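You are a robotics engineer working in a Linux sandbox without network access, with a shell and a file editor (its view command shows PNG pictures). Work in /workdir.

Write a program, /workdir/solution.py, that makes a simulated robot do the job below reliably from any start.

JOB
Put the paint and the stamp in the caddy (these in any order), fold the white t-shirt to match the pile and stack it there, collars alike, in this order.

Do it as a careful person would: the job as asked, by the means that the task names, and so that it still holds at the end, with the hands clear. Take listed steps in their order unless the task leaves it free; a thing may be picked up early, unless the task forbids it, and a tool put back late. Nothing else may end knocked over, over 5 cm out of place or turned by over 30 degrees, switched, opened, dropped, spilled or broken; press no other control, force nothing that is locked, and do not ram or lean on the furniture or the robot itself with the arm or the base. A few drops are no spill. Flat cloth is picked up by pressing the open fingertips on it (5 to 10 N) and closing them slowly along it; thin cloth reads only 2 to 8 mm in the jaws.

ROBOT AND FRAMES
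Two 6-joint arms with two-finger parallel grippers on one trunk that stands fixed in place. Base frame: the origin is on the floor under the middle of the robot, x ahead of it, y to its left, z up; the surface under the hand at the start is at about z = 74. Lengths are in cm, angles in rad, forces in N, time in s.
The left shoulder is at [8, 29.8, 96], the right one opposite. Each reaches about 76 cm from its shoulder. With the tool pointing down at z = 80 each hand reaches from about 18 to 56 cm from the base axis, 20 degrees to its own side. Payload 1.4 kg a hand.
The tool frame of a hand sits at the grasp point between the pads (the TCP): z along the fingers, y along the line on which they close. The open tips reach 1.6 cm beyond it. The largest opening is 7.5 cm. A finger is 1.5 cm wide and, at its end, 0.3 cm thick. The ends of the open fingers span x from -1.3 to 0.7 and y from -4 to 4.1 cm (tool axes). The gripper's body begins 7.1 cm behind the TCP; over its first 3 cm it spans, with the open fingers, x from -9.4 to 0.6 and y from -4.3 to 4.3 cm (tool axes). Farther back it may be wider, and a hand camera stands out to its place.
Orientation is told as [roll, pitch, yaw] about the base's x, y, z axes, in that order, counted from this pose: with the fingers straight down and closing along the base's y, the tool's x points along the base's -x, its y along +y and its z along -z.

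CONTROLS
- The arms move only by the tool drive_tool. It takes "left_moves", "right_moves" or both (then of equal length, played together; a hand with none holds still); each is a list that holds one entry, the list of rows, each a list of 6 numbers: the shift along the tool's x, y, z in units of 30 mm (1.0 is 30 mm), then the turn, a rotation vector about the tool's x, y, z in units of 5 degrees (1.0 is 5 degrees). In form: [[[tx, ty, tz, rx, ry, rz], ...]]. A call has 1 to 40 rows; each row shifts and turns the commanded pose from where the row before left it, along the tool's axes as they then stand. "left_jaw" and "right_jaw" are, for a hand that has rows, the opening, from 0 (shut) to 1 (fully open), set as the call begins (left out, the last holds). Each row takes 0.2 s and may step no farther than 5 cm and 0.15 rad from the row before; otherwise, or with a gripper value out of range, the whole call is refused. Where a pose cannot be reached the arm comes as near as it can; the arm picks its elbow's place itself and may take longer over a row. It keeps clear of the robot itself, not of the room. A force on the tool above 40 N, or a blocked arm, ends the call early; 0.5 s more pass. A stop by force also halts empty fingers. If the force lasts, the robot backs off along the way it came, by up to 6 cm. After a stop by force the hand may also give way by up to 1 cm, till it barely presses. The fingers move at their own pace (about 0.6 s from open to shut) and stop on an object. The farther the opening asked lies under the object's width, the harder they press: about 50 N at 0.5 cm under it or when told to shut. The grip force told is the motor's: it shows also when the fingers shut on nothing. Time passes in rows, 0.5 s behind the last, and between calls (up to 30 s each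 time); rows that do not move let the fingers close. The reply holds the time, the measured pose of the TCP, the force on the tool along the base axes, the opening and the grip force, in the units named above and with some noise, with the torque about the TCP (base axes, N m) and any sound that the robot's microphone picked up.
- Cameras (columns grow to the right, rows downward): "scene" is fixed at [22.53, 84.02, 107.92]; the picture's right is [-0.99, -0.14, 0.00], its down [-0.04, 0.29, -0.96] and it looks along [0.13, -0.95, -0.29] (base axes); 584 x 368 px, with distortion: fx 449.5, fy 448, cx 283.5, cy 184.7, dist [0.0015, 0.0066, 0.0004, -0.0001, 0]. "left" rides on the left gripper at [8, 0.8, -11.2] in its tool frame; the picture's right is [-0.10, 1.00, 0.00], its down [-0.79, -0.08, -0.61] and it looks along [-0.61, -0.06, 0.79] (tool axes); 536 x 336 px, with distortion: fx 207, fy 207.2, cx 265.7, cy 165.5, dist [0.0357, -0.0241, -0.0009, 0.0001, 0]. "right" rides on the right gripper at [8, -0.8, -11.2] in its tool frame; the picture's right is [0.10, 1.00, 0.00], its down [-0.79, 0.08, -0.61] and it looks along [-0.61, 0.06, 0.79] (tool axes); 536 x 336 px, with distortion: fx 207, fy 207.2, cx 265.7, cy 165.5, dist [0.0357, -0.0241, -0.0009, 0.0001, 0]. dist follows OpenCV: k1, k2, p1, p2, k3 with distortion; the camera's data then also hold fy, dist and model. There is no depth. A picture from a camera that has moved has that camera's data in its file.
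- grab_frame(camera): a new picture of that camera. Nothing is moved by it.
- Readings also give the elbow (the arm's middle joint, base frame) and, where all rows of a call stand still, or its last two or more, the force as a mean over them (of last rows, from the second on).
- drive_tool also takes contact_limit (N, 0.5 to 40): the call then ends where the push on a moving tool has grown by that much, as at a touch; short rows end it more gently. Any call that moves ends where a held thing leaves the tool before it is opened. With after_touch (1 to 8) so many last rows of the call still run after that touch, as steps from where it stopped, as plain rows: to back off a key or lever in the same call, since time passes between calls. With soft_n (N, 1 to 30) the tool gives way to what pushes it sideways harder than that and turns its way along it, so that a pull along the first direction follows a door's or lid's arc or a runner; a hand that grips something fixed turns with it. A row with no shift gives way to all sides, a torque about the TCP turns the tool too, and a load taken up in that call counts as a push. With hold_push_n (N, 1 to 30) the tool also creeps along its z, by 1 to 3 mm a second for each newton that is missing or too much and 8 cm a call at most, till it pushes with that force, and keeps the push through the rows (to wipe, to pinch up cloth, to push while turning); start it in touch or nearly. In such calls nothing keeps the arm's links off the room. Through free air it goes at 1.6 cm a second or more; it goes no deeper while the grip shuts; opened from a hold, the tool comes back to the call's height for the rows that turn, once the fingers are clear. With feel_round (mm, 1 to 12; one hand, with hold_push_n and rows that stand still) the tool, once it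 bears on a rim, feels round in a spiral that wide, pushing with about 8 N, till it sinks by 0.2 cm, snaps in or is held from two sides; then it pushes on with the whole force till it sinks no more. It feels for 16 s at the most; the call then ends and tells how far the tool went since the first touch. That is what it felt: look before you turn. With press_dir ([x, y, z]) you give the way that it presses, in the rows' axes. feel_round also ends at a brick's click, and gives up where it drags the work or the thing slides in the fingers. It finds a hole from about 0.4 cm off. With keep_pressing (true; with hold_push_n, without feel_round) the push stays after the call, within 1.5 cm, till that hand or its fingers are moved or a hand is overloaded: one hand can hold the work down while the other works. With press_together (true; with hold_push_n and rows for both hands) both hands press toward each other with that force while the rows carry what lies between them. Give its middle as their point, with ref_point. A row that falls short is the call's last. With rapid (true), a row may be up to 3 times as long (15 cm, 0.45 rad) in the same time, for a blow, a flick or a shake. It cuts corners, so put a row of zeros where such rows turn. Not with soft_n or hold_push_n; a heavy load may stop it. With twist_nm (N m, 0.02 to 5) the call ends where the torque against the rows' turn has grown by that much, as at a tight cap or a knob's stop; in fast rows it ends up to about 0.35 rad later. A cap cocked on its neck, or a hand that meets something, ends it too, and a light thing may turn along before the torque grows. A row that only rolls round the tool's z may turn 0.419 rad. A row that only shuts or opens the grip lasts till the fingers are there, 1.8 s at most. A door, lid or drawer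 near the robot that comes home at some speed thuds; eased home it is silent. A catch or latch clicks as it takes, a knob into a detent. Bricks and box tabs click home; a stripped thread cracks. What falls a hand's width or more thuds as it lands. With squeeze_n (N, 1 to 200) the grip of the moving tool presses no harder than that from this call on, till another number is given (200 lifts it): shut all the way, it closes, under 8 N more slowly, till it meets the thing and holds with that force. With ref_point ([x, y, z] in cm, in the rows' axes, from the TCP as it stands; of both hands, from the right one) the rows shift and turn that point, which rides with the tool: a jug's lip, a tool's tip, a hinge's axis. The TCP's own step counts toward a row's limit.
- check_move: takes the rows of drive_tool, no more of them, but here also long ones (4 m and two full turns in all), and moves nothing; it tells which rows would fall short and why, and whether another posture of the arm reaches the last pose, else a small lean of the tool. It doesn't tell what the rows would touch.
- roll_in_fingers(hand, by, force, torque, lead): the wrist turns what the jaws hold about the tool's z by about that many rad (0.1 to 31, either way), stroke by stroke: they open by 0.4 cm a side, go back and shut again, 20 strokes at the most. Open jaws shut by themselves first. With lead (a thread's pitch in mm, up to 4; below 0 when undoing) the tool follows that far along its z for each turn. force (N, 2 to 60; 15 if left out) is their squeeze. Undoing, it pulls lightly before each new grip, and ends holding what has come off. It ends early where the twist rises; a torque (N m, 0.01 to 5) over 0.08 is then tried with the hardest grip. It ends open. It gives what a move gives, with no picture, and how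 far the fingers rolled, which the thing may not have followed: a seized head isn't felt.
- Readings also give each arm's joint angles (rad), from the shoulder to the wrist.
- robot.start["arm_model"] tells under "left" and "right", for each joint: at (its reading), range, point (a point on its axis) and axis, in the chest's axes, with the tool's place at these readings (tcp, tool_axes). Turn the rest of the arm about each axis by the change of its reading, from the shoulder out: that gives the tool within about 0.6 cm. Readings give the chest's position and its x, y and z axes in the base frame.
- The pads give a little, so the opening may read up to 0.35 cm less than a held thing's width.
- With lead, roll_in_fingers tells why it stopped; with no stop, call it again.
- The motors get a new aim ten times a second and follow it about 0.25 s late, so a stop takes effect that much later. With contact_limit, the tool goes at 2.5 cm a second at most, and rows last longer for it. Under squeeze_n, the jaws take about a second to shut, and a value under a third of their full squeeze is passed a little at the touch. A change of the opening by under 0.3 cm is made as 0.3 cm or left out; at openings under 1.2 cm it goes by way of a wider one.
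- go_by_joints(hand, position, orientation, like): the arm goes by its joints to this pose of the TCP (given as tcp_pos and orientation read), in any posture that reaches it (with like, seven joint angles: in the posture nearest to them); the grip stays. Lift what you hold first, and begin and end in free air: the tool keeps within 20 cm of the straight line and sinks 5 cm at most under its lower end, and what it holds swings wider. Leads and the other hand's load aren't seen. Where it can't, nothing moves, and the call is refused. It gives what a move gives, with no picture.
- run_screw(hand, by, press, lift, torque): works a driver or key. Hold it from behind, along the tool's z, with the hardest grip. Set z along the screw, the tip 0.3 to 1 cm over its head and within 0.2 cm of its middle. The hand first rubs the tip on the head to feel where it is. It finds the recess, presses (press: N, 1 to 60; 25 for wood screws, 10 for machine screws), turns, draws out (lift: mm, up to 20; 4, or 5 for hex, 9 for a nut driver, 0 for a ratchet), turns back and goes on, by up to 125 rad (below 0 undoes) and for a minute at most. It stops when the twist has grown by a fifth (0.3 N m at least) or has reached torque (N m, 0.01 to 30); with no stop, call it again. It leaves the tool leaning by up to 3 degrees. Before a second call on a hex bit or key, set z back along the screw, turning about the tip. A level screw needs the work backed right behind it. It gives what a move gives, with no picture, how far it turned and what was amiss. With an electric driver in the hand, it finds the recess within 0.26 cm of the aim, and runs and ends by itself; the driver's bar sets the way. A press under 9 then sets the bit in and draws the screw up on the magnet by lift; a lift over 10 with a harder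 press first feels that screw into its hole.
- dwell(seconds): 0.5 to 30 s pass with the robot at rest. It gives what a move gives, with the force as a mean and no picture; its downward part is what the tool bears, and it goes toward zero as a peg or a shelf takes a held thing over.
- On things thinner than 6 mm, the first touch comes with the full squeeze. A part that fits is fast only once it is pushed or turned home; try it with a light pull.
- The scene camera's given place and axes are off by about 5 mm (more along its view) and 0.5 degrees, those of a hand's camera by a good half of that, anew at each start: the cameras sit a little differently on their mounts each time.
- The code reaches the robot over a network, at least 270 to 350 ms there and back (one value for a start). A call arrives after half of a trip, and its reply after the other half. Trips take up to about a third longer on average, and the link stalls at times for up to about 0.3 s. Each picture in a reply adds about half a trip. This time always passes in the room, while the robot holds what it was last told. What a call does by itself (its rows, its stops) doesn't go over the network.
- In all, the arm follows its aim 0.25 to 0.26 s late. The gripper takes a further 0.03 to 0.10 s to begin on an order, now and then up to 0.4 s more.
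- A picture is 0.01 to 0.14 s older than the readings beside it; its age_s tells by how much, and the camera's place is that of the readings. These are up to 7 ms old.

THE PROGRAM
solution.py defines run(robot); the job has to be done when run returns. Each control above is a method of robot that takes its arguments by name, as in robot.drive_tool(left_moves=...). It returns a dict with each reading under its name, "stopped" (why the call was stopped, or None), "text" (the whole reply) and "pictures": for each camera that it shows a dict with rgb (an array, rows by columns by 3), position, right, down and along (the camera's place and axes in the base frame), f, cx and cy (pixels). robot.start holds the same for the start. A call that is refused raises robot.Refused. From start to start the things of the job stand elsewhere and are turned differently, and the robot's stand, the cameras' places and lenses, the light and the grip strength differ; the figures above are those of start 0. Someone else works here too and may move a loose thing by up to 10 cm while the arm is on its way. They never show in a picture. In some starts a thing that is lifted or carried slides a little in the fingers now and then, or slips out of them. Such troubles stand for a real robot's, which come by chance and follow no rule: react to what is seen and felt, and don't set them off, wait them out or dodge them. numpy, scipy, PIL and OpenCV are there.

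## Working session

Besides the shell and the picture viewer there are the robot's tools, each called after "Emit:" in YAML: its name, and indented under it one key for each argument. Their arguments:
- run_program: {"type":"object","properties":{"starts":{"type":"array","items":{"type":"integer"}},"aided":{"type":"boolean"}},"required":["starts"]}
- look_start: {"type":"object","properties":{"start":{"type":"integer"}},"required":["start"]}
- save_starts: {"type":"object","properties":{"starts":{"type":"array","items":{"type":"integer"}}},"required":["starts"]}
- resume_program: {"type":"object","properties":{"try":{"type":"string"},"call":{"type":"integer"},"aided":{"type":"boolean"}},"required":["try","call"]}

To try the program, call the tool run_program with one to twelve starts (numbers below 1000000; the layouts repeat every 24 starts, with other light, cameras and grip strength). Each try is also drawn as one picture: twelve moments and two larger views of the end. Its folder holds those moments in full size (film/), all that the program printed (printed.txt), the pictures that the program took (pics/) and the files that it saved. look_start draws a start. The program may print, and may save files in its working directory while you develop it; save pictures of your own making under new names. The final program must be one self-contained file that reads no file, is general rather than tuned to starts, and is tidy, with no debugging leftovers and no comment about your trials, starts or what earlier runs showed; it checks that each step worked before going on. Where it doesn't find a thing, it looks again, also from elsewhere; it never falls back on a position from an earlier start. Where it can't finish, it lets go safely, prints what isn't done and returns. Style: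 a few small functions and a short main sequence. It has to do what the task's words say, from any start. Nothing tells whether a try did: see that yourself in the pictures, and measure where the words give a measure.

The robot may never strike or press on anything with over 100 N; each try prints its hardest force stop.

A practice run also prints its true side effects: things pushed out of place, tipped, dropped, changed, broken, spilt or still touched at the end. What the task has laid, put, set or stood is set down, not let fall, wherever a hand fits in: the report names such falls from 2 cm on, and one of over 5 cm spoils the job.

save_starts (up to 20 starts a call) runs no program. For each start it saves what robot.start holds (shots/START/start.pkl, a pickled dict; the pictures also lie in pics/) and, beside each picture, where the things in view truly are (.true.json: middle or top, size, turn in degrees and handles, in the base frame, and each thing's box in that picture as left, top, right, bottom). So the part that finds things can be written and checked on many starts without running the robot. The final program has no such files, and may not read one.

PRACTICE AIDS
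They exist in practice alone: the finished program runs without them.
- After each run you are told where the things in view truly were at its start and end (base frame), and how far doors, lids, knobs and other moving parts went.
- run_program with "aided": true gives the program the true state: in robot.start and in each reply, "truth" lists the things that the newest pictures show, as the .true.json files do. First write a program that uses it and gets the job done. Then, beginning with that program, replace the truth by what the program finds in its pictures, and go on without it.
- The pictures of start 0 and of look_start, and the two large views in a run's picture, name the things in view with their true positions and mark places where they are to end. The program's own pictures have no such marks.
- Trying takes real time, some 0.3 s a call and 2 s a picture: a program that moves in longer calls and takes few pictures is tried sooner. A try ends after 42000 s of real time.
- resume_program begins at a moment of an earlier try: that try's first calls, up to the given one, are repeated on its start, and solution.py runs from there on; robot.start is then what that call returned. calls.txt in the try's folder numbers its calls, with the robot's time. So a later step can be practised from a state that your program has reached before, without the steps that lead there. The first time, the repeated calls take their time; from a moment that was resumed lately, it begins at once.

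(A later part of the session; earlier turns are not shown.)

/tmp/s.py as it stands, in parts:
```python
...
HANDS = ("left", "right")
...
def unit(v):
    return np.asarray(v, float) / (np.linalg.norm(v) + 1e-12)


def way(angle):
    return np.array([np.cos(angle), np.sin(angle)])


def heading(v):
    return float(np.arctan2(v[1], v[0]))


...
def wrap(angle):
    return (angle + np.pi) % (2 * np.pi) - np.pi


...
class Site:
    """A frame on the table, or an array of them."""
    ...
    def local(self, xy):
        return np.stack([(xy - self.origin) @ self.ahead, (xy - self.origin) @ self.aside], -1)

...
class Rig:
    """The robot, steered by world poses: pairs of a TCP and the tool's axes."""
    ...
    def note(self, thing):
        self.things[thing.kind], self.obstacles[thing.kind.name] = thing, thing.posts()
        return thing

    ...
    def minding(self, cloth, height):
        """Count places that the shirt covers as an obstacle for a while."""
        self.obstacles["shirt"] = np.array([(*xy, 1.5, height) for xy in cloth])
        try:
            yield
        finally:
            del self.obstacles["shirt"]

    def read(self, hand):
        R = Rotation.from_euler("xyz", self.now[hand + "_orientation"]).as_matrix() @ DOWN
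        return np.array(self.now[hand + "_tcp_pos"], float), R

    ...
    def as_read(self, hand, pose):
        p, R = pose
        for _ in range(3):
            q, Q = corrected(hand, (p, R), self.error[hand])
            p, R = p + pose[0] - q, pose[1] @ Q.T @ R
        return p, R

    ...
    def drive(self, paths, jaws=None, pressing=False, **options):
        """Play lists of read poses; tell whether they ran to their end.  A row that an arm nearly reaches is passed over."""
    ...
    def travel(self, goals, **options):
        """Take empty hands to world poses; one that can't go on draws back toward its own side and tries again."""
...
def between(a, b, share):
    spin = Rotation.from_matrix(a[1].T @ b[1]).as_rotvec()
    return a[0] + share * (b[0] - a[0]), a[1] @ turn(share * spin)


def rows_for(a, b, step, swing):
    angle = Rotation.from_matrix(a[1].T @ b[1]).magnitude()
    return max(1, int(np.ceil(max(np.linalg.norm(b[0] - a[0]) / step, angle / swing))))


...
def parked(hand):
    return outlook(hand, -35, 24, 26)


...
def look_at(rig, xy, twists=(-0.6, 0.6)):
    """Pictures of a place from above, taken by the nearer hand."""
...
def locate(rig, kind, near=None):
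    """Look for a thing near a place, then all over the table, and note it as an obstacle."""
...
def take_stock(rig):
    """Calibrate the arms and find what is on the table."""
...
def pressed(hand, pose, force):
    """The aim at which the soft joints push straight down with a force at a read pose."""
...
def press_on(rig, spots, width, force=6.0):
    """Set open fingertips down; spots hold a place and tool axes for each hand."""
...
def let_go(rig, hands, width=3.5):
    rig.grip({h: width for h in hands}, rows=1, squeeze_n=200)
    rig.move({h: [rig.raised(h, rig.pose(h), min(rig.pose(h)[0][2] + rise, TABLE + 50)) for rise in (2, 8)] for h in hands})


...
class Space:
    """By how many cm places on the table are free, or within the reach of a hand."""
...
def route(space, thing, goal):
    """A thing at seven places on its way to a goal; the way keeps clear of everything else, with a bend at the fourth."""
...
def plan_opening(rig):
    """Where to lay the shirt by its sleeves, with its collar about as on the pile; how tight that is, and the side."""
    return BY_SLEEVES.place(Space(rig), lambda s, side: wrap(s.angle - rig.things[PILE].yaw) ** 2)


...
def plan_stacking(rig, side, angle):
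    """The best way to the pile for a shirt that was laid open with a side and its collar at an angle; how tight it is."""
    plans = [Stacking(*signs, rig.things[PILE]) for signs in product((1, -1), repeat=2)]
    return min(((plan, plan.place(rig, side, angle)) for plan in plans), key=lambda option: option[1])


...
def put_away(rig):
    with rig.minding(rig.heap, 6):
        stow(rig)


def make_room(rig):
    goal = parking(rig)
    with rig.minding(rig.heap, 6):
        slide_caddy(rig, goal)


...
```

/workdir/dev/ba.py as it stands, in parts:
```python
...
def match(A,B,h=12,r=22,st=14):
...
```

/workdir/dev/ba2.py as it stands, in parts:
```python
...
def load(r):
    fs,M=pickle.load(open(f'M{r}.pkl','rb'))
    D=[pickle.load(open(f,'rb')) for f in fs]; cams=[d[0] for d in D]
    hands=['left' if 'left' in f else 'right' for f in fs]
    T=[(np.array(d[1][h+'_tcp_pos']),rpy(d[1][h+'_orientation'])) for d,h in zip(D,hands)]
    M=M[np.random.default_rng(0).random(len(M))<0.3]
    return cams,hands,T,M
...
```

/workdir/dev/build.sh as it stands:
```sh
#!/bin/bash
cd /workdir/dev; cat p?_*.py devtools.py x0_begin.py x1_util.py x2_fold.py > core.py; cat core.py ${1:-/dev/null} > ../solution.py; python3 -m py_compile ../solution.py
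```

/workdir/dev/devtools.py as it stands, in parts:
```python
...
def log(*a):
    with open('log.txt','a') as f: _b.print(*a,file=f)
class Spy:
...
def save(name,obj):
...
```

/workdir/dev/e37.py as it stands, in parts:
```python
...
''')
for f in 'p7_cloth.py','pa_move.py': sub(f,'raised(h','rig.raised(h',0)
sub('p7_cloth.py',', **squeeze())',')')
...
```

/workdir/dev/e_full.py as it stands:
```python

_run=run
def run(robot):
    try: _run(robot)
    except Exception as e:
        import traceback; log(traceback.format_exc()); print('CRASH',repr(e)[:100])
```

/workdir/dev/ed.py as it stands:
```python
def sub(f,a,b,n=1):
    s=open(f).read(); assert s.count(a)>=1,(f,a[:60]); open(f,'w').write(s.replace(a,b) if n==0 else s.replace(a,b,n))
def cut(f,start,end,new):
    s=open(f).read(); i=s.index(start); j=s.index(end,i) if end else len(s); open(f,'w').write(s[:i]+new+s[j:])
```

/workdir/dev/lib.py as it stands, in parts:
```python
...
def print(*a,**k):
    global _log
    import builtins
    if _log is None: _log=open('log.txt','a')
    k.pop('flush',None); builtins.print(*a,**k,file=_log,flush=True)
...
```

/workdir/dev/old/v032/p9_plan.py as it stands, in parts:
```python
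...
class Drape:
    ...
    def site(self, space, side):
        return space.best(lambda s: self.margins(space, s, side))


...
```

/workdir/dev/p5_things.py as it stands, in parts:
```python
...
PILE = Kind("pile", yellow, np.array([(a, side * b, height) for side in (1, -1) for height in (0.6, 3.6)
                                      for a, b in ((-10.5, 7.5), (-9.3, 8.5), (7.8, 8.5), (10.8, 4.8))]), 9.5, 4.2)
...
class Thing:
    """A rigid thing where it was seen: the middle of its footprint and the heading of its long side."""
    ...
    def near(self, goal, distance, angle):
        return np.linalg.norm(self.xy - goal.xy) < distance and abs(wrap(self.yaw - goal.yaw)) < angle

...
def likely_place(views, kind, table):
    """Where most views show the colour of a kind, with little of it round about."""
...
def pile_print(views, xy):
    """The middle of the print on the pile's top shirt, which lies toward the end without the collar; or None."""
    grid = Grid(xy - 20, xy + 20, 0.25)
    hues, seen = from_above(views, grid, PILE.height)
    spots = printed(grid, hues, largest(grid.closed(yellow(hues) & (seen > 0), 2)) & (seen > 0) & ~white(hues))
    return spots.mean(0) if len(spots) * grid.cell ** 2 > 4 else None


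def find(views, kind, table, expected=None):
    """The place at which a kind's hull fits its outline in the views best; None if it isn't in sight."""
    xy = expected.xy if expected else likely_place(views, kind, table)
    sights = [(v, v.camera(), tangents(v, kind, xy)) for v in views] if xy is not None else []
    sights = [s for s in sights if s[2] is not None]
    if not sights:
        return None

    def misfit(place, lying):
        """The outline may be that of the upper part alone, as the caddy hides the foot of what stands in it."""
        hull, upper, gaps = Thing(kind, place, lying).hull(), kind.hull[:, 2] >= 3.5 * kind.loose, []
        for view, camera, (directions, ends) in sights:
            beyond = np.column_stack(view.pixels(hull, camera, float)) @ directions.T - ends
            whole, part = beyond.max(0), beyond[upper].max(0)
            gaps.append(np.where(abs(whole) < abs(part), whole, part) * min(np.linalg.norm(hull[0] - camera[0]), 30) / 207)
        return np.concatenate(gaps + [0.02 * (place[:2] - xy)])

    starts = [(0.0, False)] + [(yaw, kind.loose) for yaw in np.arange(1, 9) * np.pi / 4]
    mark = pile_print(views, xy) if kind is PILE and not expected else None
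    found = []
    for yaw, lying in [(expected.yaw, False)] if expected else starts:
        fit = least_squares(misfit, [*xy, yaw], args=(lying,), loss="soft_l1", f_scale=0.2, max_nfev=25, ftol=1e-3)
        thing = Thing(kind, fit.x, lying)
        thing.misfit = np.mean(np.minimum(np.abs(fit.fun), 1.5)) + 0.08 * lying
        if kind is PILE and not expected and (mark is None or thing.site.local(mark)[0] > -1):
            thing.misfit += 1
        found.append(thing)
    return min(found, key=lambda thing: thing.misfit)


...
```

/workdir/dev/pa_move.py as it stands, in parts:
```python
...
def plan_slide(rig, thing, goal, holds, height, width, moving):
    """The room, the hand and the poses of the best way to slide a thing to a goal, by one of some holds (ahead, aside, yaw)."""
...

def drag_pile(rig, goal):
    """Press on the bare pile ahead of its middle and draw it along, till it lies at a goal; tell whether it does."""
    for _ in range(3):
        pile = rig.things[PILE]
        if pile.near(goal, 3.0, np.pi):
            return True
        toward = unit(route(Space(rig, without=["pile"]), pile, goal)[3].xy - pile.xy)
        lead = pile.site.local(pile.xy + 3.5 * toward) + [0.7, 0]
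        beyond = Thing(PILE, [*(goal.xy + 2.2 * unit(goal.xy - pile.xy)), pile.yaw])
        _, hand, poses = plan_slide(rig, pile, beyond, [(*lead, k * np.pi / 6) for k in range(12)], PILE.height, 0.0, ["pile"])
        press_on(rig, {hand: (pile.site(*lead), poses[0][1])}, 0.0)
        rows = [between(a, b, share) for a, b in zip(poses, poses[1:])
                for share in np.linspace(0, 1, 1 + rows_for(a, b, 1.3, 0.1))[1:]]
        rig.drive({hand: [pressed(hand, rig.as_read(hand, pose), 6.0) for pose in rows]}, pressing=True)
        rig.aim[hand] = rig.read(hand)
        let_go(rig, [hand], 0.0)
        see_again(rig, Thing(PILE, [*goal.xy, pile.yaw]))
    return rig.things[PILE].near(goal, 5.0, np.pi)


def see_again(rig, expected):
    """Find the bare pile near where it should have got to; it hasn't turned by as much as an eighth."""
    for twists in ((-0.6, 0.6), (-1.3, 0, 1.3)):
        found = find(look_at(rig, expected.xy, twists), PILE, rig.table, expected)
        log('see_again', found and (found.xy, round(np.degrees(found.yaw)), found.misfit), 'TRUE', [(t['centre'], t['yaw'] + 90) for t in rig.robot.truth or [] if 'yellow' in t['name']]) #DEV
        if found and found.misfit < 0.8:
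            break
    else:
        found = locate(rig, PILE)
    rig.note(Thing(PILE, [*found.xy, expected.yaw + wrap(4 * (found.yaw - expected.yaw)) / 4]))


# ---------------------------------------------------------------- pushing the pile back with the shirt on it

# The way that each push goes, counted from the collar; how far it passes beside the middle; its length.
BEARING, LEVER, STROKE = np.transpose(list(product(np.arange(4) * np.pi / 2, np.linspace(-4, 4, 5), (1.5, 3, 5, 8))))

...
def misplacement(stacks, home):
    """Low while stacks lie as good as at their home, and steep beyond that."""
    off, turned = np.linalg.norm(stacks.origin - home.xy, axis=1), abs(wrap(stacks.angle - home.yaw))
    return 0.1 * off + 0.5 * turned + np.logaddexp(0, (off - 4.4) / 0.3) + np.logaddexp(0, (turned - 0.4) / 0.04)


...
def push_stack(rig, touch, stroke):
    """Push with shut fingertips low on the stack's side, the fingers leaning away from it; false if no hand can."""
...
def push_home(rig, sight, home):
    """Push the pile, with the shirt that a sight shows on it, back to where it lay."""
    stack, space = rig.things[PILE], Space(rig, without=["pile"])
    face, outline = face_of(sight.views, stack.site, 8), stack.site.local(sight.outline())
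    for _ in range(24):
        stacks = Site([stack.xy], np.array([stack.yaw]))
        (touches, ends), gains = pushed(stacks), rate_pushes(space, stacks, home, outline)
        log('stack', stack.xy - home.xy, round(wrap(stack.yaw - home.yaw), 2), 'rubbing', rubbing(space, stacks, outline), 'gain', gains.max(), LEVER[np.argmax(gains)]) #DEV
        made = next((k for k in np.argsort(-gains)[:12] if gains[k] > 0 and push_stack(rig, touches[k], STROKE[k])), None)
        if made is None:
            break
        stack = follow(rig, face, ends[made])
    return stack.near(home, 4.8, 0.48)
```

```bash
cd /workdir/dev; python3 - <<'E'
from ed import *
sub('p5_things.py','''    starts = [(0.0, False)] + [(yaw, kind.loose) for yaw in np.arange(1, 9) * np.pi / 4]
    mark = pile_print(views, xy) if kind is PILE and not expected else None
    found = []
    for yaw, lying in [(expected.yaw, False)] if expected else starts:
''','''    def askew(pile):
        """The pile is almost square: its print tells how it is turned or, if that doesn't show, what was expected."""
        yaw = heading(pile.xy - mark) if mark is not None else expected and expected.yaw
        return yaw is None or abs(wrap(pile.yaw - yaw)) > 0.9

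    mark, found = pile_print(views, xy) if kind is PILE else None, []
    for yaw, lying in [(0.0, False)] + [(yaw, kind.loose) for yaw in np.arange(1, 9) * np.pi / 4]:
''')
sub('p5_things.py',''' + 0.08 * lying
        if kind is PILE and not expected and (mark is None or thing.site.local(mark)[0] > -1):
            thing.misfit += 1
''',''' + 0.08 * lying + (kind is PILE and askew(thing))
''')
E
./build.sh e_full.py; cat > t80.py <<'E'
import sys,glob,re,os,numpy as np,json,ast
os.chdir('/tmp'); sys.path.insert(0,'/workdir'); import solution as S
true={}
for d in sorted(glob.glob('/workdir/runs/03[256]_start*')):
    if not os.path.exists(d+'/v') or not os.path.exists(d+'/log.txt'): continue
    L=open(d+'/log.txt').read().split('\n'); n=0; groups=[]; cur=[]; packet=False
    have={int(os.path.basename(f)[:-4]) for f in glob.glob(d+'/v/*.pkl')}
    for l in L:
        m=re.match(r'#(\d+) t=\S+ w=\S+ (\S+)',l)
        if m:
            if 'look_at/travel' in m[2]: cur.append((int(m[1])+1,m[2]))
            elif cur and 'look' not in m[2]: groups.append((cur,None,packet)); cur=[]
        if l.startswith('PACKET'): packet=True
        if l.startswith('see_again') and cur: groups.append((cur,l,packet)); cur=[]
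    if not os.path.exists(d+'/stowed.pkl'): continue
    try: rig=S.load(d+'/stowed.pkl')[0]
    except Exception as e: print(d,'load',e); continue
    home=rig.things[S.PILE]; out=[]
    for k,(g,l,pk) in enumerate(groups):
        if pk or (k and not l): continue
        ids=[i for i,_ in g if i in have][-2:]
        vs=[S.load(f'{d}/v/{i:03d}.pkl') for i in ids]
        if l: t=ast.literal_eval(l.split('TRUE ')[1])[0]; xy,yaw=np.array(t[0][:2]),np.radians(t[1])
        else: xy,yaw=home.xy,home.yaw
        mk=S.pile_print(vs,xy); res=[]
        for dy,sh in((0,0),(1.2,3),(-2.5,-5)):
            f=S.find(vs,S.PILE,rig.table,S.Thing(S.PILE,[*(xy+sh),yaw+dy]))
            res.append(f and (round(np.linalg.norm(f.xy-xy),1),round(np.degrees(S.wrap(f.yaw-yaw))),round(f.misfit,2)))
        print(d[14:],int(d.split('start')[1])%24,'after drag' if l else 'home',None if mk is None else np.round(S.Site(xy,yaw).local(mk),1),str(res).replace('np.float64',''),flush=True)
E
time python3 t80.py 2>&1 | cut -c1-170
```

```text
032_start26 2 home [-5.1  0.2] [((0.0), 0, (0.22)), ((0.0), 0, (0.23)), ((0.0), 0, (0.24))]
032_start30 6 home [-3.  -0.3] [((0.0), 0, (0.26)), ((1.9), -61, (0.98)), ((0.0), 0, (0.27))]
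032_start35 11 home [-4.3  0.2] [((0.0), 0, (0.27)), ((0.0), 0, (0.27)), ((0.0), 0, (0.28))]
032_start38 14 home [-4.1 -0.3] [((0.0), 0, (0.26)), ((0.0), 0, (0.27)), ((0.0), 0, (0.27))]
032_start39 15 home [-5.2  0.2] [((0.0), 0, (0.37)), ((0.0), 0, (0.38)), ((0.0), 0, (0.38))]
032_start44 20 home [-4.5  0.4] [((0.0), 0, (0.27)), ((0.0), 0, (0.28)), ((0.0), 0, (0.28))]
032_start46 22 home [-3.6  0.1] [((0.0), 0, (0.46)), ((0.0), -1, (0.47)), ((0.0), 0, (0.47))]
035_start48 0 home [-3.9 -0.1] [((0.0), 0, (0.26)), ((0.0), 0, (0.27)), ((0.0), 0, (0.27))]
035_start48 0 after drag [-4.2  0.3] [((0.4), -1, (0.33)), ((0.4), -1, (0.34)), ((0.4), -1, (0.34))]
035_start49 1 home [-4.7  0.2] [((0.0), 0, (0.42)), ((0.0), 0, (0.42)), ((0.0), 0, (0.43))]
035_start52 4 home [-4.1 -0.5] [None, None, None]
035_start52 4 after drag [-5.   0.4] [((0.2), 1, (0.24)), ((0.2), 1, (0.25)), ((0.2), 1, (0.25))]
035_start53 5 home [-2.7 -0.2] [((0.0), 1, (0.47)), ((0.0), 0, (0.48)), ((0.0), 0, (0.48))]
035_start55 7 home [-3.4  0.5] [((0.0), 0, (0.44)), ((0.0), 0, (0.45)), ((0.0), 0, (0.45))]
035_start56 8 home [-3.1  0.4] [((0.0), 0, (0.32)), ((0.0), 0, (0.33)), ((0.0), 0, (0.33))]
035_start57 9 home [-4.6  0.3] [((0.0), 0, (0.26)), ((0.0), 0, (0.26)), ((0.0), 0, (0.27))]
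035_start57 9 after drag [-5.  0.] [((0.5), 1, (0.09)), ((0.5), 1, (0.1)), ((0.5), 1, (0.11))]
035_start58 10 home [-2.6  0.5] [((0.0), 0, (0.32)), ((0.0), 0, (0.33)), ((0.0), 0, (0.33))]
035_start60 12 home [-3.2  0.7] [((0.0), 0, (0.38)), ((0.0), 0, (0.39)), ((0.0), 0, (0.39))]
035_start61 13 home [-4.4  0.1] [((0.0), 0, (0.4)), ((0.0), 0, (0.41)), ((0.1), 0, (0.41))]
035_start61 13 after drag [-4.5  0.5] [((0.5), -1, (0.47)), ((0.5), -1, (0.48)), ((0.5), -1, (0.48))]
035_start65 17 home [-3.7 -0.7] [((0.0), 0, (0.23)), ((0.0), 0, (0.24)), ((0.0), 0, (0.24))]
035_start65 17 after drag [-4.   0.2] [((0.5), 1, (0.35)), ((0.5), 1, (0.35)), ((0.5), 1, (0.35))]
036_start72 0 home [-4.4  0.6] [((0.0), 0, (0.29)), ((0.0), 0, (0.29)), ((0.0), 0, (0.3))]
036_start73 1 home [-4.8  0.2] [((0.0), 0, (0.38)), ((0.8), -176, (1.42)), ((0.0), 0, (0.39))]
036_start75 3 home [-5.2  0.8] [((0.2), 4, (0.52)), ((0.2), 4, (0.52)), ((0.2), 4, (0.53))]
036_start75 3 after drag [-4.   0.1] [((0.6), 0, (0.27)), ((0.6), 0, (0.28)), ((0.6), 0, (0.28))]
036_start76 4 home [-4.6 -0.4] [((0.0), 0, (0.13)), ((0.0), 0, (0.14)), ((0.0), 0, (0.15))]
036_start77 5 home [-3.7 -0.1] [((0.0), 0, (0.48)), ((0.0), 0, (0.49)), ((0.0), 0, (0.49))]
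036_start79 7 home [-3.4  0.1] [((0.0), 0, (0.48)), ((0.0), 0, (0.48)), ((0.1), 0, (0.49))]
036_start80 8 home [-2.9  0.5] [((0.0), 0, (0.29)), ((0.0), 0, (0.29)), ((0.0), 0, (0.29))]
036_start81 9 home [-4.6  0.3] [((0.0), 0, (0.25)), ((0.0), 0, (0.26)), ((0.0), 0, (0.26))]
036_start84 12 home [-3.4  0.8] [((0.0), 0, (0.37)), ((0.0), 0, (0.38)), ((0.0), 0, (0.38))]
036_start85 13 home [-4.   0.1] [((0.0), 0, (0.39)), ((0.0), 0, (0.4)), ((0.0), 0, (0.4))]
036_start89 17 home [-4.2 -0.5] [((0.0), 0, (0.19)), ((0.0), 0, (0.2)), ((1.3), -172, (1.4))]
036_start94 22 home [-3.7  0.3] [((0.0), 0, (0.47)), ((0.0), 0, (0.48)), ((0.0), 0, (0.48))]
real	0m12.959s
user	0m12.680s
sys	0m0.272s
```

```bash
cd /workdir; grep '^#' runs/036_start75/log.txt | awk '{split($4,a,"/"); if(a[1]!=p){print $1,$2,$3,$4}; p=a[1]}' | awk 'NR%3==0' | head -40
```

```text
#54 t=92.1 w=115 put_away/stow/put_in_caddy/pick_up/move
#70 t=121.3 w=146 ut_away/stow/put_in_caddy/pick_up/travel
#80 t=143.2 w=171 put_away/stow/locate/look_at/travel
#108 t=205.8 w=278 lve/open_out/find_shirt/see_shirt/travel
#118 t=221.7 w=362 y_by_diagonal/take_corner/pinch/press_on
#122 t=232.6 w=586 out/lay_by_diagonal/take_tail/sweep/move
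#129 t=246.7 w=867 y_diagonal/take_tail/pinch/press_on/move
#133 t=253.5 w=1038 lve/open_out/lay_by_diagonal/let_go/grip
#138 t=269.1 w=1324 pen_out/lay_by_diagonal/take_tail/travel
#144 t=276.7 w=1461 lay_by_diagonal/take_tail/pinch/press_on
#154 t=298.2 w=1887 n_out/lay_by_diagonal/spread/let_go/grip
#165 t=319.2 w=1943 n_out/lay_by_corners/pinch/press_on/move
#169 t=331.8 w=2202 lay_by_corners/spread/lay/sweep/move
#187 t=373.0 w=2453 out/lay_by_corners/pinch/press_on/travel
#190 t=378.0 w=2549 halve/open_out/lay_by_corners/pinch/grip
#199 t=401.6 w=3051 lve/open_out/find_shirt/see_shirt/travel
#213 t=424.2 w=3116 e/open_out/lay_by_corners/pinch/press_on
#219 t=444.9 w=3515 en_out/lay_by_corners/spread/let_go/grip
#236 t=479.4 w=3604 n_out/lay_by_corners/pinch/press_on/move
#240 t=492.6 w=3957 lay_by_corners/spread/lay/sweep/move
#256 t=525.1 w=4255 halve/fold_in_half/pinch/press_on/travel
#261 t=534.9 w=4423 halve/fold_in_half/lift_line/sweep/move
#274 t=564.4 w=4636 lve/open_out/find_shirt/see_shirt/travel
#284 t=582.7 w=4715 e/open_out/lay_by_corners/pinch/press_on
#291 t=601.5 w=5285 en_out/lay_by_corners/spread/let_go/grip
#307 t=633.8 w=5403 _stack/halve/fold_in_half/pinch/press_on
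#313 t=650.5 w=5789 and_stack/halve/fold_in_half/let_go/grip
#326 t=678.8 w=5874 e/fold_and_stack/drag_pile/press_on/move
#331 t=693.6 w=5910 stack/drag_pile/see_again/look_at/travel
#337 t=705.7 w=5958 _and_stack/fold_onto_pile/pinch/press_on
#341 t=719.8 w=6254 _and_stack/fold_onto_pile/lay/sweep/move
#354 t=744.4 w=6529 _pile/push_home/see_again/look_at/travel
#362 t=759.9 w=6587 _pile/push_home/see_again/look_at/travel
#368 t=768.4 w=6601 rn_pile/push_home/push_stack/settle/move
#375 t=783.0 w=6787 /return_pile/push_home/push_stack/travel
#378 t=788.6 w=6861 ne/return_pile/push_home/push_stack/move
#385 t=802.7 w=6999 ne/return_pile/push_home/push_stack/move
#389 t=812.8 w=7112 _pile/push_home/see_again/look_at/travel
#397 t=830.1 w=7234 _pile/push_home/see_again/look_at/travel
#403 t=839.6 w=7244 rn_pile/push_home/push_stack/settle/move
```

```bash
cd /workdir/dev; python3 - <<'E'
from ed import *
sub('p5_things.py','''    xy = expected.xy if expected else likely_place(views, kind, table)
''','''    xy = likely_place(views, kind, table)
''')
cut('pa_move.py','def drag_pile','# ---------------------------------------------------------------- pushing the pile back','''def drag_pile(rig, goal):
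    """Press on the bare pile ahead of its middle and draw it along, till it lies at a goal; tell whether it does."""
    for _ in range(3):
        pile = rig.things[PILE]
        if pile.near(goal, 3.0, np.pi):
            return True
        # The pile swings in behind the fingers: pressed to one side of its way, it turns back to the goal's heading.
        toward = way(heading(goal.xy - pile.xy) - np.clip(1.5 * wrap(goal.yaw - pile.yaw), -1.2, 1.2))
        lead = pile.site.local(pile.xy + 3.5 * toward) + [0.7, 0]
        beyond = Thing(PILE, [*(goal.xy + 2.2 * unit(goal.xy - pile.xy)), goal.yaw])
        if getattr(rig, 'old', 0): lead = pile.site.local(pile.xy + 3.5 * unit(route(Space(rig, without=["pile"]), pile, goal)[3].xy - pile.xy)) + [0.7, 0]; beyond = Thing(PILE, [*beyond.xy, pile.yaw]) #DEV
        _, hand, poses = plan_slide(rig, pile, beyond, [(*lead, k * np.pi / 6) for k in range(12)], PILE.height, 0.0, ["pile"])
        log('DRAG', pile.xy, round(np.degrees(pile.yaw)), 'via', route(Space(rig, without=["pile"]), pile, beyond)[3].xy, 'to', goal.xy, round(np.degrees(goal.yaw)), 'lead', lead, 'room', round(_, 2)) #DEV
        press_on(rig, {hand: (pile.site(*lead), poses[0][1])}, 0.0)
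        rows = [between(a, b, share) for a, b in zip(poses, poses[1:])
                for share in np.linspace(0, 1, 1 + rows_for(a, b, 1.3, 0.1))[1:]]
        rig.drive({hand: [pressed(hand, rig.as_read(hand, pose), 6.0) for pose in rows]}, pressing=True)
        rig.aim[hand] = rig.read(hand)
        let_go(rig, [hand], 0.0)
        see_again(rig, goal)
    return rig.things[PILE].near(goal, 5.0, np.pi)


def see_again(rig, expected):
    """Find the bare pile near where it should have got to, or else anywhere."""
    for twists in ((-0.6, 0.6), (-1.3, 0, 1.3)):
        found = find(look_at(rig, expected.xy, twists), PILE, rig.table, expected)
        log('see_again', found and (found.xy, round(np.degrees(wrap(found.yaw))), round(float(found.misfit), 2)), 'TRUE', [(t['centre'], t['yaw'] + 90) for t in rig.robot.truth or [] if 'yellow' in t['name']]) #DEV
        if found and found.misfit < 0.8 and found.near(expected, 12, np.pi):
            return rig.note(found)
    return locate(rig, PILE, found and found.xy)


''')
sub('pa_move.py','(1.5, 3, 5, 8)','(0.8, 1.6, 3, 5, 8)')
sub('pa_move.py','(off - 4.4) / 0.3','(off - 4.2) / 0.3')
sub('pa_move.py','stack.near(home, 4.8, 0.48)','stack.near(home, 4.7, 0.48)')
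E
cat > e42.py <<'E'

def run(robot):
    robot = Spy(robot); rig = Rig(robot); robot.rig = rig
    rig.old = int(_os.getcwd().split('start')[-1]) in (5, 53, 7)
    try:
        take_stock(rig); put_away(rig); home = rig.things[PILE]; save('stowed', (rig, [], None))
        log('HOME', home.xy, round(np.degrees(wrap(home.yaw))), round(home.misfit, 2), 'TRUE', [(t['centre'], t['yaw'] + 90) for t in robot.start['truth'] if 'yellow' in t['name']] or robot.piles)
        make_room(rig)
        for k in range(3):
            cuffs, _, side = plan_opening(rig); plan = plan_stacking(rig, side, cuffs.angle)[0]
            with rig.minding(rig.heap, 3):
                drag_pile(rig, plan.pile)
                if k < 2: drag_pile(rig, home)
        for bearing, stroke in ((0, 0.8), (0, 0.8), (np.pi / 2, 0.8), (-np.pi / 2, 0.8), (0, 1.6), (-np.pi / 2, 1.6)):
            pile = rig.things[PILE]; f = Site(pile.xy, pile.yaw + bearing)
            if push_stack(rig, Site(f(-10.2 - np.cos(2 * bearing), 0), f.angle), stroke): see_again(rig, pile)
    except Exception as e:
        import traceback; log(traceback.format_exc()); print('CRASH', repr(e)[:100])
    rig.travel({h: parked(h) for h in HANDS}, jaws={h: 7.5 for h in HANDS})
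E
./build.sh e42.py; python3 t80.py 2>&1 | awk '{print}' | grep -v "(0.0), 0, .*(0.0), 0, .*(0.0), 0," | cut -c1-170
```

```text
035_start48 0 after drag [-4.2  0.3] [((0.4), -1, (0.33)), ((0.4), -1, (0.33)), ((0.4), -1, (0.33))]
035_start52 4 home [-4.1 -0.5] [None, None, None]
035_start52 4 after drag [-5.   0.4] [((0.2), 1, (0.24)), ((0.2), 1, (0.24)), ((0.2), 1, (0.24))]
035_start57 9 after drag [-5.  0.] [((0.5), 1, (0.1)), ((0.5), 1, (0.1)), ((0.5), 1, (0.1))]
035_start61 13 after drag [-4.5  0.5] [((0.5), -1, (0.48)), ((0.5), -1, (0.48)), ((0.5), -1, (0.48))]
035_start65 17 after drag [-4.   0.2] [((0.5), 1, (0.35)), ((0.5), 1, (0.35)), ((0.5), 1, (0.35))]
036_start75 3 after drag [-4.   0.1] [((0.6), 0, (0.28)), ((0.6), 0, (0.28)), ((0.6), 0, (0.28))]
```

Emit:
run_program:
  starts: [5,53,7,77,149,55,79,75,21,94,72,186]
  aided: true

```text
start 5: the program ran to its end; ended at 1941 s after 1671 calls; force stops 0; side effects: tee pile was pushed out of place; paint caddy was pushed out of place; picture: runs/042_start5/film.png
truly, at the start (base frame, cm): paint middle [58.7, -29.8, 78.7], turned -118.0 degrees; caddy top [50.7, -20.2, 74.4], turned -131.0 degrees; stamp middle [48.9, -4.6, 77.1], turned 37.0 degrees; white t-shirt middle [28.9, -30.5, 76.2], its own corners (two of the hem, then the upper outer ends) [[23.5, -29.3, 74.3], [29.6, -30.3, 74.2], [27.7, -37.4, 74.1], [32.4, -18.7, 74.2]], the middle of its top edge [34.7, -30.5, 74.2], 22% lying open; caddy middle [50.7, -20.2, 75.7], turned -131.0 degrees; folded yellow t-shirt middle [6.5, -51.1, 77.1], turned -128.0 degrees; folded yellow t-shirt middle [8.0, -51.3, 75.0], turned -131.0 degrees
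truly, at the end (base frame, cm): paint middle [47.6, -67.1, 79.1], turned 166.0 degrees; caddy top [49.1, -63.6, 74.4], turned 173.0 degrees; stamp middle [49.0, -60.9, 77.5], turned -35.0 degrees; white t-shirt middle [24.9, -22.1, 76.3], its own corners (two of the hem, then the upper outer ends) [[19.7, -23.2, 74.2], [25.3, -22.1, 74.2], [25.7, -29.1, 74.1], [26.4, -10.3, 74.1]], the middle of its top edge [29.9, -20.9, 74.1], 20% lying open; folded yellow t-shirt middle [7.2, -50.8, 77.1], turned -30.0 degrees; folded yellow t-shirt middle [7.1, -49.2, 75.0], turned -34.0 degrees
CRASH Failed('the pile was not found')

start 53: the program ran to its end; ended at 513 s after 234 calls; force stops 0; side effects: tee pile was pushed out of place; paint caddy was pushed out of place; picture: runs/042_start53/film.png
truly, at the start (base frame, cm): paint middle [58.7, -29.8, 78.7], turned -118.0 degrees; caddy top [50.7, -20.2, 74.4], turned -131.0 degrees; stamp middle [48.9, -4.6, 77.1], turned 37.0 degrees; white t-shirt middle [28.9, -30.5, 76.2], its own corners (two of the hem, then the upper outer ends) [[23.5, -29.3, 74.3], [29.6, -30.3, 74.2], [27.7, -37.4, 74.1], [32.4, -18.7, 74.2]], the middle of its top edge [34.7, -30.5, 74.2], 22% lying open; folded yellow t-shirt middle [6.5, -51.1, 77.1], turned -128.0 degrees; folded yellow t-shirt middle [8.0, -51.3, 75.0], turned -131.0 degrees; caddy middle [50.7, -20.2, 75.7], turned -131.0 degrees
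truly, at the end (base frame, cm): paint middle [47.3, -67.0, 79.1], turned 171.0 degrees; caddy top [48.2, -63.3, 74.4], turned 178.0 degrees; stamp middle [47.7, -60.7, 77.5], turned -31.0 degrees; white t-shirt middle [20.7, -17.4, 75.7], its own corners (two of the hem, then the upper outer ends) [[16.4, -20.6, 74.2], [21.3, -17.5, 74.2], [23.8, -23.4, 74.1], [22.6, -9.9, 69.2]], the middle of its top edge [25.4, -15.0, 74.1], 18% lying open; folded yellow t-shirt middle [36.0, -29.6, 77.1], turned 30.0 degrees; folded yellow t-shirt middle [35.3, -29.1, 75.0], turned 26.0 degrees; caddy middle [48.2, -63.3, 75.7], turned 178.0 degrees

start 7: the program ran to its end; ended at 467 s after 208 calls; force stops 0; side effects: paint caddy was pushed out of place; tee pile was pushed out of place; picture: runs/042_start7/film.png
truly, at the start (base frame, cm): paint middle [33.0, -22.5, 78.7], turned -42.0 degrees; caddy top [65.9, -27.4, 74.4], turned -28.0 degrees; stamp middle [49.2, -17.6, 77.1], turned -179.0 degrees; white t-shirt middle [34.8, -37.2, 76.2], its own corners (two of the hem, then the upper outer ends) [[29.3, -36.6, 74.3], [35.4, -37.0, 74.2], [34.4, -44.2, 74.1], [37.0, -25.1, 74.2]], the middle of its top edge [40.5, -36.6, 74.2], 22% lying open; folded yellow t-shirt middle [18.8, -47.7, 77.1], turned -149.0 degrees; folded yellow t-shirt middle [19.4, -48.4, 75.0], turned -152.0 degrees; caddy middle [65.9, -27.4, 75.7], turned -28.0 degrees
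truly, at the end (base frame, cm): paint middle [53.6, -63.3, 79.1], turned -33.0 degrees; caddy top [50.2, -63.7, 74.4], turned -68.0 degrees; stamp middle [47.8, -65.1, 77.5], turned 156.0 degrees; white t-shirt middle [54.5, -17.7, 76.4], its own corners (two of the hem, then the upper outer ends) [[51.3, -17.1, 74.9], [55.0, -17.7, 74.2], [55.9, -25.8, 74.1], [50.7, -6.4, 74.1]], the middle of its top edge [59.1, -15.4, 74.2], 18% lying open; folded yellow t-shirt middle [36.9, -24.1, 77.1], turned -107.0 degrees; folded yellow t-shirt middle [37.8, -24.2, 75.0], turned -109.0 degrees; caddy middle [50.2, -63.7, 75.7], turned -68.0 degrees

start 77: the program ran to its end; ended at 494 s after 213 calls; force stops 0; side effects: tee pile was pushed out of place; paint caddy was pushed out of place; picture: runs/042_start77/film.png
truly, at the start (base frame, cm): paint middle [58.7, -29.8, 78.7], turned -118.0 degrees; caddy top [50.7, -20.2, 74.4], turned -131.0 degrees; stamp middle [48.9, -4.5, 77.1], turned 37.0 degrees; white t-shirt middle [28.9, -30.5, 76.2], its own corners (two of the hem, then the upper outer ends) [[23.5, -29.3, 74.3], [29.6, -30.3, 74.2], [27.8, -37.4, 74.1], [32.4, -18.7, 74.2]], the middle of its top edge [34.7, -30.5, 74.2], 22% lying open; folded yellow t-shirt middle [6.5, -51.1, 77.1], turned -128.0 degrees; folded yellow t-shirt middle [8.0, -51.3, 75.0], turned -131.0 degrees; caddy middle [50.7, -20.2, 75.7], turned -131.0 degrees
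truly, at the end (base frame, cm): paint middle [46.9, -66.7, 79.1], turned 172.0 degrees; caddy top [48.1, -63.3, 74.4], turned 178.0 degrees; stamp middle [48.3, -60.6, 77.5], turned -29.0 degrees; white t-shirt middle [27.4, -11.4, 75.3], its own corners (two of the hem, then the upper outer ends) [[22.0, -15.2, 74.2], [27.6, -11.0, 74.2], [30.8, -16.1, 74.1], [25.4, -5.1, 67.7]], the middle of its top edge [32.0, -8.2, 74.1], 20% lying open; folded yellow t-shirt middle [41.8, -29.5, 77.1], turned -108.0 degrees; folded yellow t-shirt middle [42.3, -29.6, 75.0], turned -110.0 degrees; caddy middle [48.1, -63.3, 75.7], turned 178.0 degrees

start 149: the program ran to its end; ended at 431 s after 193 calls; force stops 0; side effects: paint caddy was pushed out of place; tee pile was pushed out of place; picture: runs/042_start149/film.png
truly, at the start (base frame, cm): paint middle [58.7, -29.8, 78.7], turned -118.0 degrees; caddy top [50.7, -20.2, 74.4], turned -131.0 degrees; stamp middle [48.9, -4.5, 77.1], turned 37.0 degrees; white t-shirt middle [28.9, -30.5, 76.2], its own corners (two of the hem, then the upper outer ends) [[23.5, -29.3, 74.3], [29.6, -30.3, 74.2], [27.8, -37.4, 74.1], [32.4, -18.7, 74.2]], the middle of its top edge [34.7, -30.5, 74.2], 22% lying open; folded yellow t-shirt middle [6.5, -51.1, 77.1], turned -128.0 degrees; folded yellow t-shirt middle [8.0, -51.3, 75.0], turned -131.0 degrees; caddy middle [50.7, -20.2, 75.7], turned -131.0 degrees
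truly, at the end (base frame, cm): paint middle [48.5, -68.4, 79.1], turned -151.0 degrees; caddy top [46.9, -65.0, 74.4], turned -175.0 degrees; stamp middle [46.2, -62.6, 77.5], turned -22.0 degrees; white t-shirt middle [23.3, -15.6, 75.9], its own corners (two of the hem, then the upper outer ends) [[20.2, -20.6, 74.1], [23.1, -15.6, 74.2], [27.6, -20.1, 74.1], [20.1, -10.1, 68.0]], the middle of its top edge [28.0, -12.3, 74.1], 19% lying open; folded yellow t-shirt middle [38.4, -27.0, 77.1], turned -108.0 degrees; folded yellow t-shirt middle [39.1, -27.1, 75.0], turned -110.0 degrees; caddy middle [46.9, -65.0, 75.7], turned -175.0 degrees

start 55: the program ran to its end; ended at 443 s after 206 calls; force stops 0; side effects: tee pile was pushed out of place; paint caddy was pushed out of place; picture: runs/042_start55/film.png
truly, at the start (base frame, cm): paint middle [33.0, -22.5, 78.7], turned -42.0 degrees; caddy top [65.9, -27.4, 74.4], turned -28.0 degrees; stamp middle [49.2, -17.6, 77.1], turned -179.0 degrees; white t-shirt middle [34.8, -37.2, 76.2], its own corners (two of the hem, then the upper outer ends) [[29.3, -36.6, 74.3], [35.4, -37.0, 74.2], [34.4, -44.2, 74.1], [37.0, -25.1, 74.2]], the middle of its top edge [40.5, -36.6, 74.2], 22% lying open; folded yellow t-shirt middle [18.8, -47.7, 77.1], turned -149.0 degrees; folded yellow t-shirt middle [19.4, -48.4, 75.0], turned -152.0 degrees; caddy middle [65.9, -27.4, 75.7], turned -28.0 degrees
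truly, at the end (base frame, cm): paint middle [54.0, -63.6, 79.1], turned -35.0 degrees; caddy top [50.1, -63.5, 74.4], turned -68.0 degrees; stamp middle [47.6, -64.1, 77.5], turned 154.0 degrees; white t-shirt middle [50.6, -28.9, 76.1], its own corners (two of the hem, then the upper outer ends) [[46.0, -28.0, 74.5], [51.4, -28.7, 74.2], [50.8, -36.3, 74.1], [50.1, -16.8, 74.1]], the middle of its top edge [55.9, -27.6, 74.2], 20% lying open; folded yellow t-shirt middle [38.7, -42.6, 77.1], turned -152.0 degrees; folded yellow t-shirt middle [39.1, -43.1, 75.0], turned -154.0 degrees; caddy middle [50.1, -63.5, 75.7], turned -68.0 degrees

start 79: the program ran to its end; ended at 461 s after 208 calls; force stops 1, the hardest at 40 N; side effects: paint caddy was pushed out of place; tee pile was pushed out of place; picture: runs/042_start79/film.png
truly, at the start (base frame, cm): paint middle [33.0, -22.5, 78.7], turned -42.0 degrees; caddy top [65.9, -27.4, 74.4], turned -27.0 degrees; stamp middle [49.2, -17.6, 77.1], turned -179.0 degrees; white t-shirt middle [34.8, -37.2, 76.2], its own corners (two of the hem, then the upper outer ends) [[29.3, -36.6, 74.3], [35.4, -37.0, 74.2], [34.4, -44.2, 74.1], [37.0, -25.1, 74.2]], the middle of its top edge [40.5, -36.6, 74.2], 22% lying open; folded yellow t-shirt middle [18.8, -47.7, 77.1], turned -149.0 degrees; folded yellow t-shirt middle [19.4, -48.4, 75.0], turned -152.0 degrees; caddy middle [65.9, -27.4, 75.7], turned -27.0 degrees
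truly, at the end (base frame, cm): paint middle [53.7, -62.7, 79.1], turned -4.0 degrees; caddy top [50.1, -63.4, 74.4], turned -68.0 degrees; stamp middle [47.6, -64.1, 77.5], turned 157.0 degrees; white t-shirt middle [51.3, -29.3, 75.9], its own corners (two of the hem, then the upper outer ends) [[46.5, -27.8, 74.2], [52.4, -29.2, 74.1], [50.9, -36.7, 74.1], [52.9, -17.1, 74.1]], the middle of its top edge [57.0, -28.7, 74.3], 21% lying open; folded yellow t-shirt middle [37.2, -41.0, 77.1], turned -152.0 degrees; folded yellow t-shirt middle [38.1, -41.6, 75.0], turned -154.0 degrees; caddy middle [50.1, -63.4, 75.7], turned -68.0 degrees

start 75: the program ran to its end; ended at 542 s after 240 calls; force stops 0; side effects: paint caddy was pushed out of place; tee pile was pushed out of place; picture: runs/042_start75/film.png
truly, at the start (base frame, cm): paint middle [25.0, -18.2, 78.7], turned 130.0 degrees; caddy top [61.2, -6.7, 74.4], turned -135.0 degrees; stamp middle [37.1, -11.1, 77.1], turned -105.0 degrees; white t-shirt middle [31.0, -41.6, 76.2], its own corners (two of the hem, then the upper outer ends) [[26.4, -38.5, 74.3], [31.7, -41.6, 74.2], [27.5, -47.6, 74.1], [38.5, -31.8, 74.2]], the middle of its top edge [36.4, -43.6, 74.2], 22% lying open; folded yellow t-shirt middle [5.5, -54.9, 77.1], turned -158.0 degrees; folded yellow t-shirt middle [6.4, -55.2, 75.0], turned -160.0 degrees
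truly, at the end (base frame, cm): paint middle [51.6, -70.0, 79.1], turned -30.0 degrees; caddy top [53.3, -67.2, 74.4], turned 133.0 degrees; stamp middle [54.9, -65.1, 77.5], turned -174.0 degrees; white t-shirt middle [35.9, -34.2, 75.7], its own corners (two of the hem, then the upper outer ends) [[29.8, -36.2, 74.2], [36.8, -34.6, 74.1], [40.6, -41.5, 74.5], [32.6, -22.7, 74.1]], the middle of its top edge [42.0, -31.1, 74.3], 23% lying open; folded yellow t-shirt middle [51.3, -47.7, 77.1], turned -135.0 degrees; folded yellow t-shirt middle [52.2, -48.1, 75.0], turned -137.0 degrees; caddy middle [53.3, -67.2, 75.7], turned 133.0 degrees

start 21: the program ran to its end; ended at 479 s after 207 calls; force stops 0; side effects: dot tee on the floor; tee pile was pushed out of place; paint caddy was pushed out of place; picture: runs/042_start21/film.png
truly, at the start (base frame, cm): paint middle [31.0, -26.2, 78.7], turned -114.0 degrees; caddy top [59.3, -25.6, 74.4], turned -36.0 degrees; stamp middle [44.4, -7.5, 77.1], turned -173.0 degrees; white t-shirt middle [29.5, -40.7, 76.2], its own corners (two of the hem, then the upper outer ends) [[24.3, -39.0, 74.3], [30.2, -40.6, 74.2], [27.7, -47.5, 74.1], [34.2, -29.4, 74.2]], the middle of its top edge [35.3, -41.3, 74.2], 22% lying open; caddy middle [59.3, -25.6, 75.7], turned -36.0 degrees; folded yellow t-shirt middle [9.7, -64.1, 77.1], turned -127.0 degrees; folded yellow t-shirt middle [11.3, -64.2, 75.0], turned -130.0 degrees
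truly, at the end (base frame, cm): paint middle [50.5, -66.8, 79.1], turned 152.0 degrees; caddy top [47.2, -67.3, 74.4], turned -71.0 degrees; stamp middle [44.6, -68.4, 77.5], turned 123.0 degrees; white t-shirt middle [29.4, -5.9, 2.7], its own corners (two of the hem, then the upper outer ends) [[28.6, -17.5, 0.9], [26.3, -8.9, 5.3], [18.6, -3.1, 8.8], [44.3, -12.8, 0.7]], the middle of its top edge [34.1, 2.1, 0.2], 30% lying open; folded yellow t-shirt middle [40.2, -39.8, 77.1], turned -135.0 degrees; folded yellow t-shirt middle [40.8, -40.1, 75.0], turned -137.0 degrees; caddy middle [47.2, -67.3, 75.7], turned -71.0 degrees

start 94: the program ran to its end; ended at 812 s after 388 calls; force stops 1, the hardest at 45 N; side effects: paint caddy was pushed out of place; tee pile was pushed out of place; picture: runs/042_start94/film.png
truly, at the start (base frame, cm): paint middle [53.1, -24.8, 78.7], turned 130.0 degrees; caddy top [42.4, -6.9, 74.4], turned 48.0 degrees; stamp middle [46.7, -27.4, 77.1], turned 51.0 degrees; white t-shirt middle [32.2, -40.0, 76.2], its own corners (two of the hem, then the upper outer ends) [[27.2, -37.6, 74.3], [32.9, -40.0, 74.2], [29.5, -46.5, 74.1], [38.3, -29.3, 74.2]], the middle of its top edge [37.8, -41.3, 74.2], 22% lying open; caddy middle [42.4, -6.9, 75.7], turned 48.0 degrees; folded yellow t-shirt middle [15.2, -57.6, 77.1], turned -129.0 degrees; folded yellow t-shirt middle [16.6, -57.8, 75.0], turned -131.0 degrees
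truly, at the end (base frame, cm): paint middle [49.0, -65.2, 79.1], turned 85.0 degrees; caddy top [49.9, -61.6, 74.4], turned -20.0 degrees; stamp middle [50.5, -58.8, 77.5], turned -12.0 degrees; white t-shirt middle [44.2, -22.3, 76.2], its own corners (two of the hem, then the upper outer ends) [[38.4, -19.0, 74.2], [43.8, -24.2, 74.1], [33.0, -28.3, 75.0], [52.7, -14.7, 74.1]], the middle of its top edge [48.7, -27.9, 74.2], 24% lying open; folded yellow t-shirt middle [20.8, -59.0, 77.1], turned -119.0 degrees; folded yellow t-shirt middle [22.3, -58.9, 75.0], turned -121.0 degrees; caddy middle [49.9, -61.6, 75.7], turned -20.0 degrees

start 72: the program ran to its end; ended at 431 s after 207 calls; force stops 0; side effects: tee pile was pushed out of place; paint caddy was pushed out of place; picture: runs/042_start72/film.png
truly, at the start (base frame, cm): paint middle [44.8, 24.0, 78.7], turned 163.0 degrees; caddy top [38.0, 33.5, 74.4], turned -90.0 degrees; stamp middle [54.6, 10.1, 77.1], turned -127.0 degrees; white t-shirt middle [32.9, -11.3, 76.2], its own corners (two of the hem, then the upper outer ends) [[27.3, -12.0, 74.3], [33.4, -10.9, 74.2], [34.1, -18.2, 74.1], [32.2, 1.0, 74.2]], the middle of its top edge [38.3, -9.4, 74.2], 22% lying open; caddy middle [38.0, 33.5, 75.7], turned -90.0 degrees; folded yellow t-shirt middle [44.8, -33.7, 77.1], turned -68.0 degrees; folded yellow t-shirt middle [45.6, -32.9, 75.0], turned -71.0 degrees
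truly, at the end (base frame, cm): paint middle [55.4, 55.0, 79.1], turned -162.0 degrees; caddy top [52.4, 53.4, 74.4], turned -71.0 degrees; stamp middle [49.7, 52.2, 77.5], turned -78.0 degrees; white t-shirt middle [33.5, -9.8, 76.1], its own corners (two of the hem, then the upper outer ends) [[27.8, -10.3, 74.2], [34.3, -9.5, 74.2], [34.8, -15.5, 74.8], [33.1, 2.2, 74.1]], the middle of its top edge [39.1, -8.1, 74.2], 21% lying open; folded yellow t-shirt middle [45.6, -22.9, 77.1], turned -65.0 degrees; caddy middle [52.4, 53.4, 75.7], turned -71.0 degrees; folded yellow t-shirt middle [46.3, -22.2, 75.0], turned -68.0 degrees

start 186: the program ran to its end; ended at 438 s after 195 calls; force stops 0; side effects: tee pile was pushed out of place; paint caddy was pushed out of place; picture: runs/042_start186/film.png
truly, at the start (base frame, cm): paint middle [23.2, 18.1, 78.7], turned 2.0 degrees; caddy top [41.9, 23.6, 74.4], turned -175.0 degrees; stamp middle [27.4, 25.4, 77.1], turned -175.0 degrees; white t-shirt middle [37.0, -1.7, 76.2], its own corners (two of the hem, then the upper outer ends) [[32.0, -4.1, 74.3], [37.4, -1.1, 74.2], [40.3, -7.8, 74.1], [32.4, 9.7, 74.2]], the middle of its top edge [41.5, 1.9, 74.2], 22% lying open; caddy middle [41.9, 23.6, 75.7], turned -175.0 degrees; folded yellow t-shirt middle [46.9, -21.7, 77.1], turned -106.0 degrees; folded yellow t-shirt middle [47.8, -21.6, 75.0], turned -109.0 degrees
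truly, at the end (base frame, cm): paint middle [26.3, 54.5, 79.1], turned 35.0 degrees; caddy top [22.3, 54.9, 74.4], turned -108.0 degrees; stamp middle [19.8, 55.2, 77.5], turned -103.0 degrees; white t-shirt middle [34.8, 0.7, 76.2], its own corners (two of the hem, then the upper outer ends) [[30.9, -3.2, 74.2], [35.0, 1.0, 74.2], [38.9, -4.6, 74.5], [28.2, 10.8, 74.1]], the middle of its top edge [38.6, 5.1, 74.2], 21% lying open; caddy middle [22.3, 54.9, 75.7], turned -108.0 degrees; folded yellow t-shirt middle [49.6, -14.1, 77.1], turned -111.0 degrees
```

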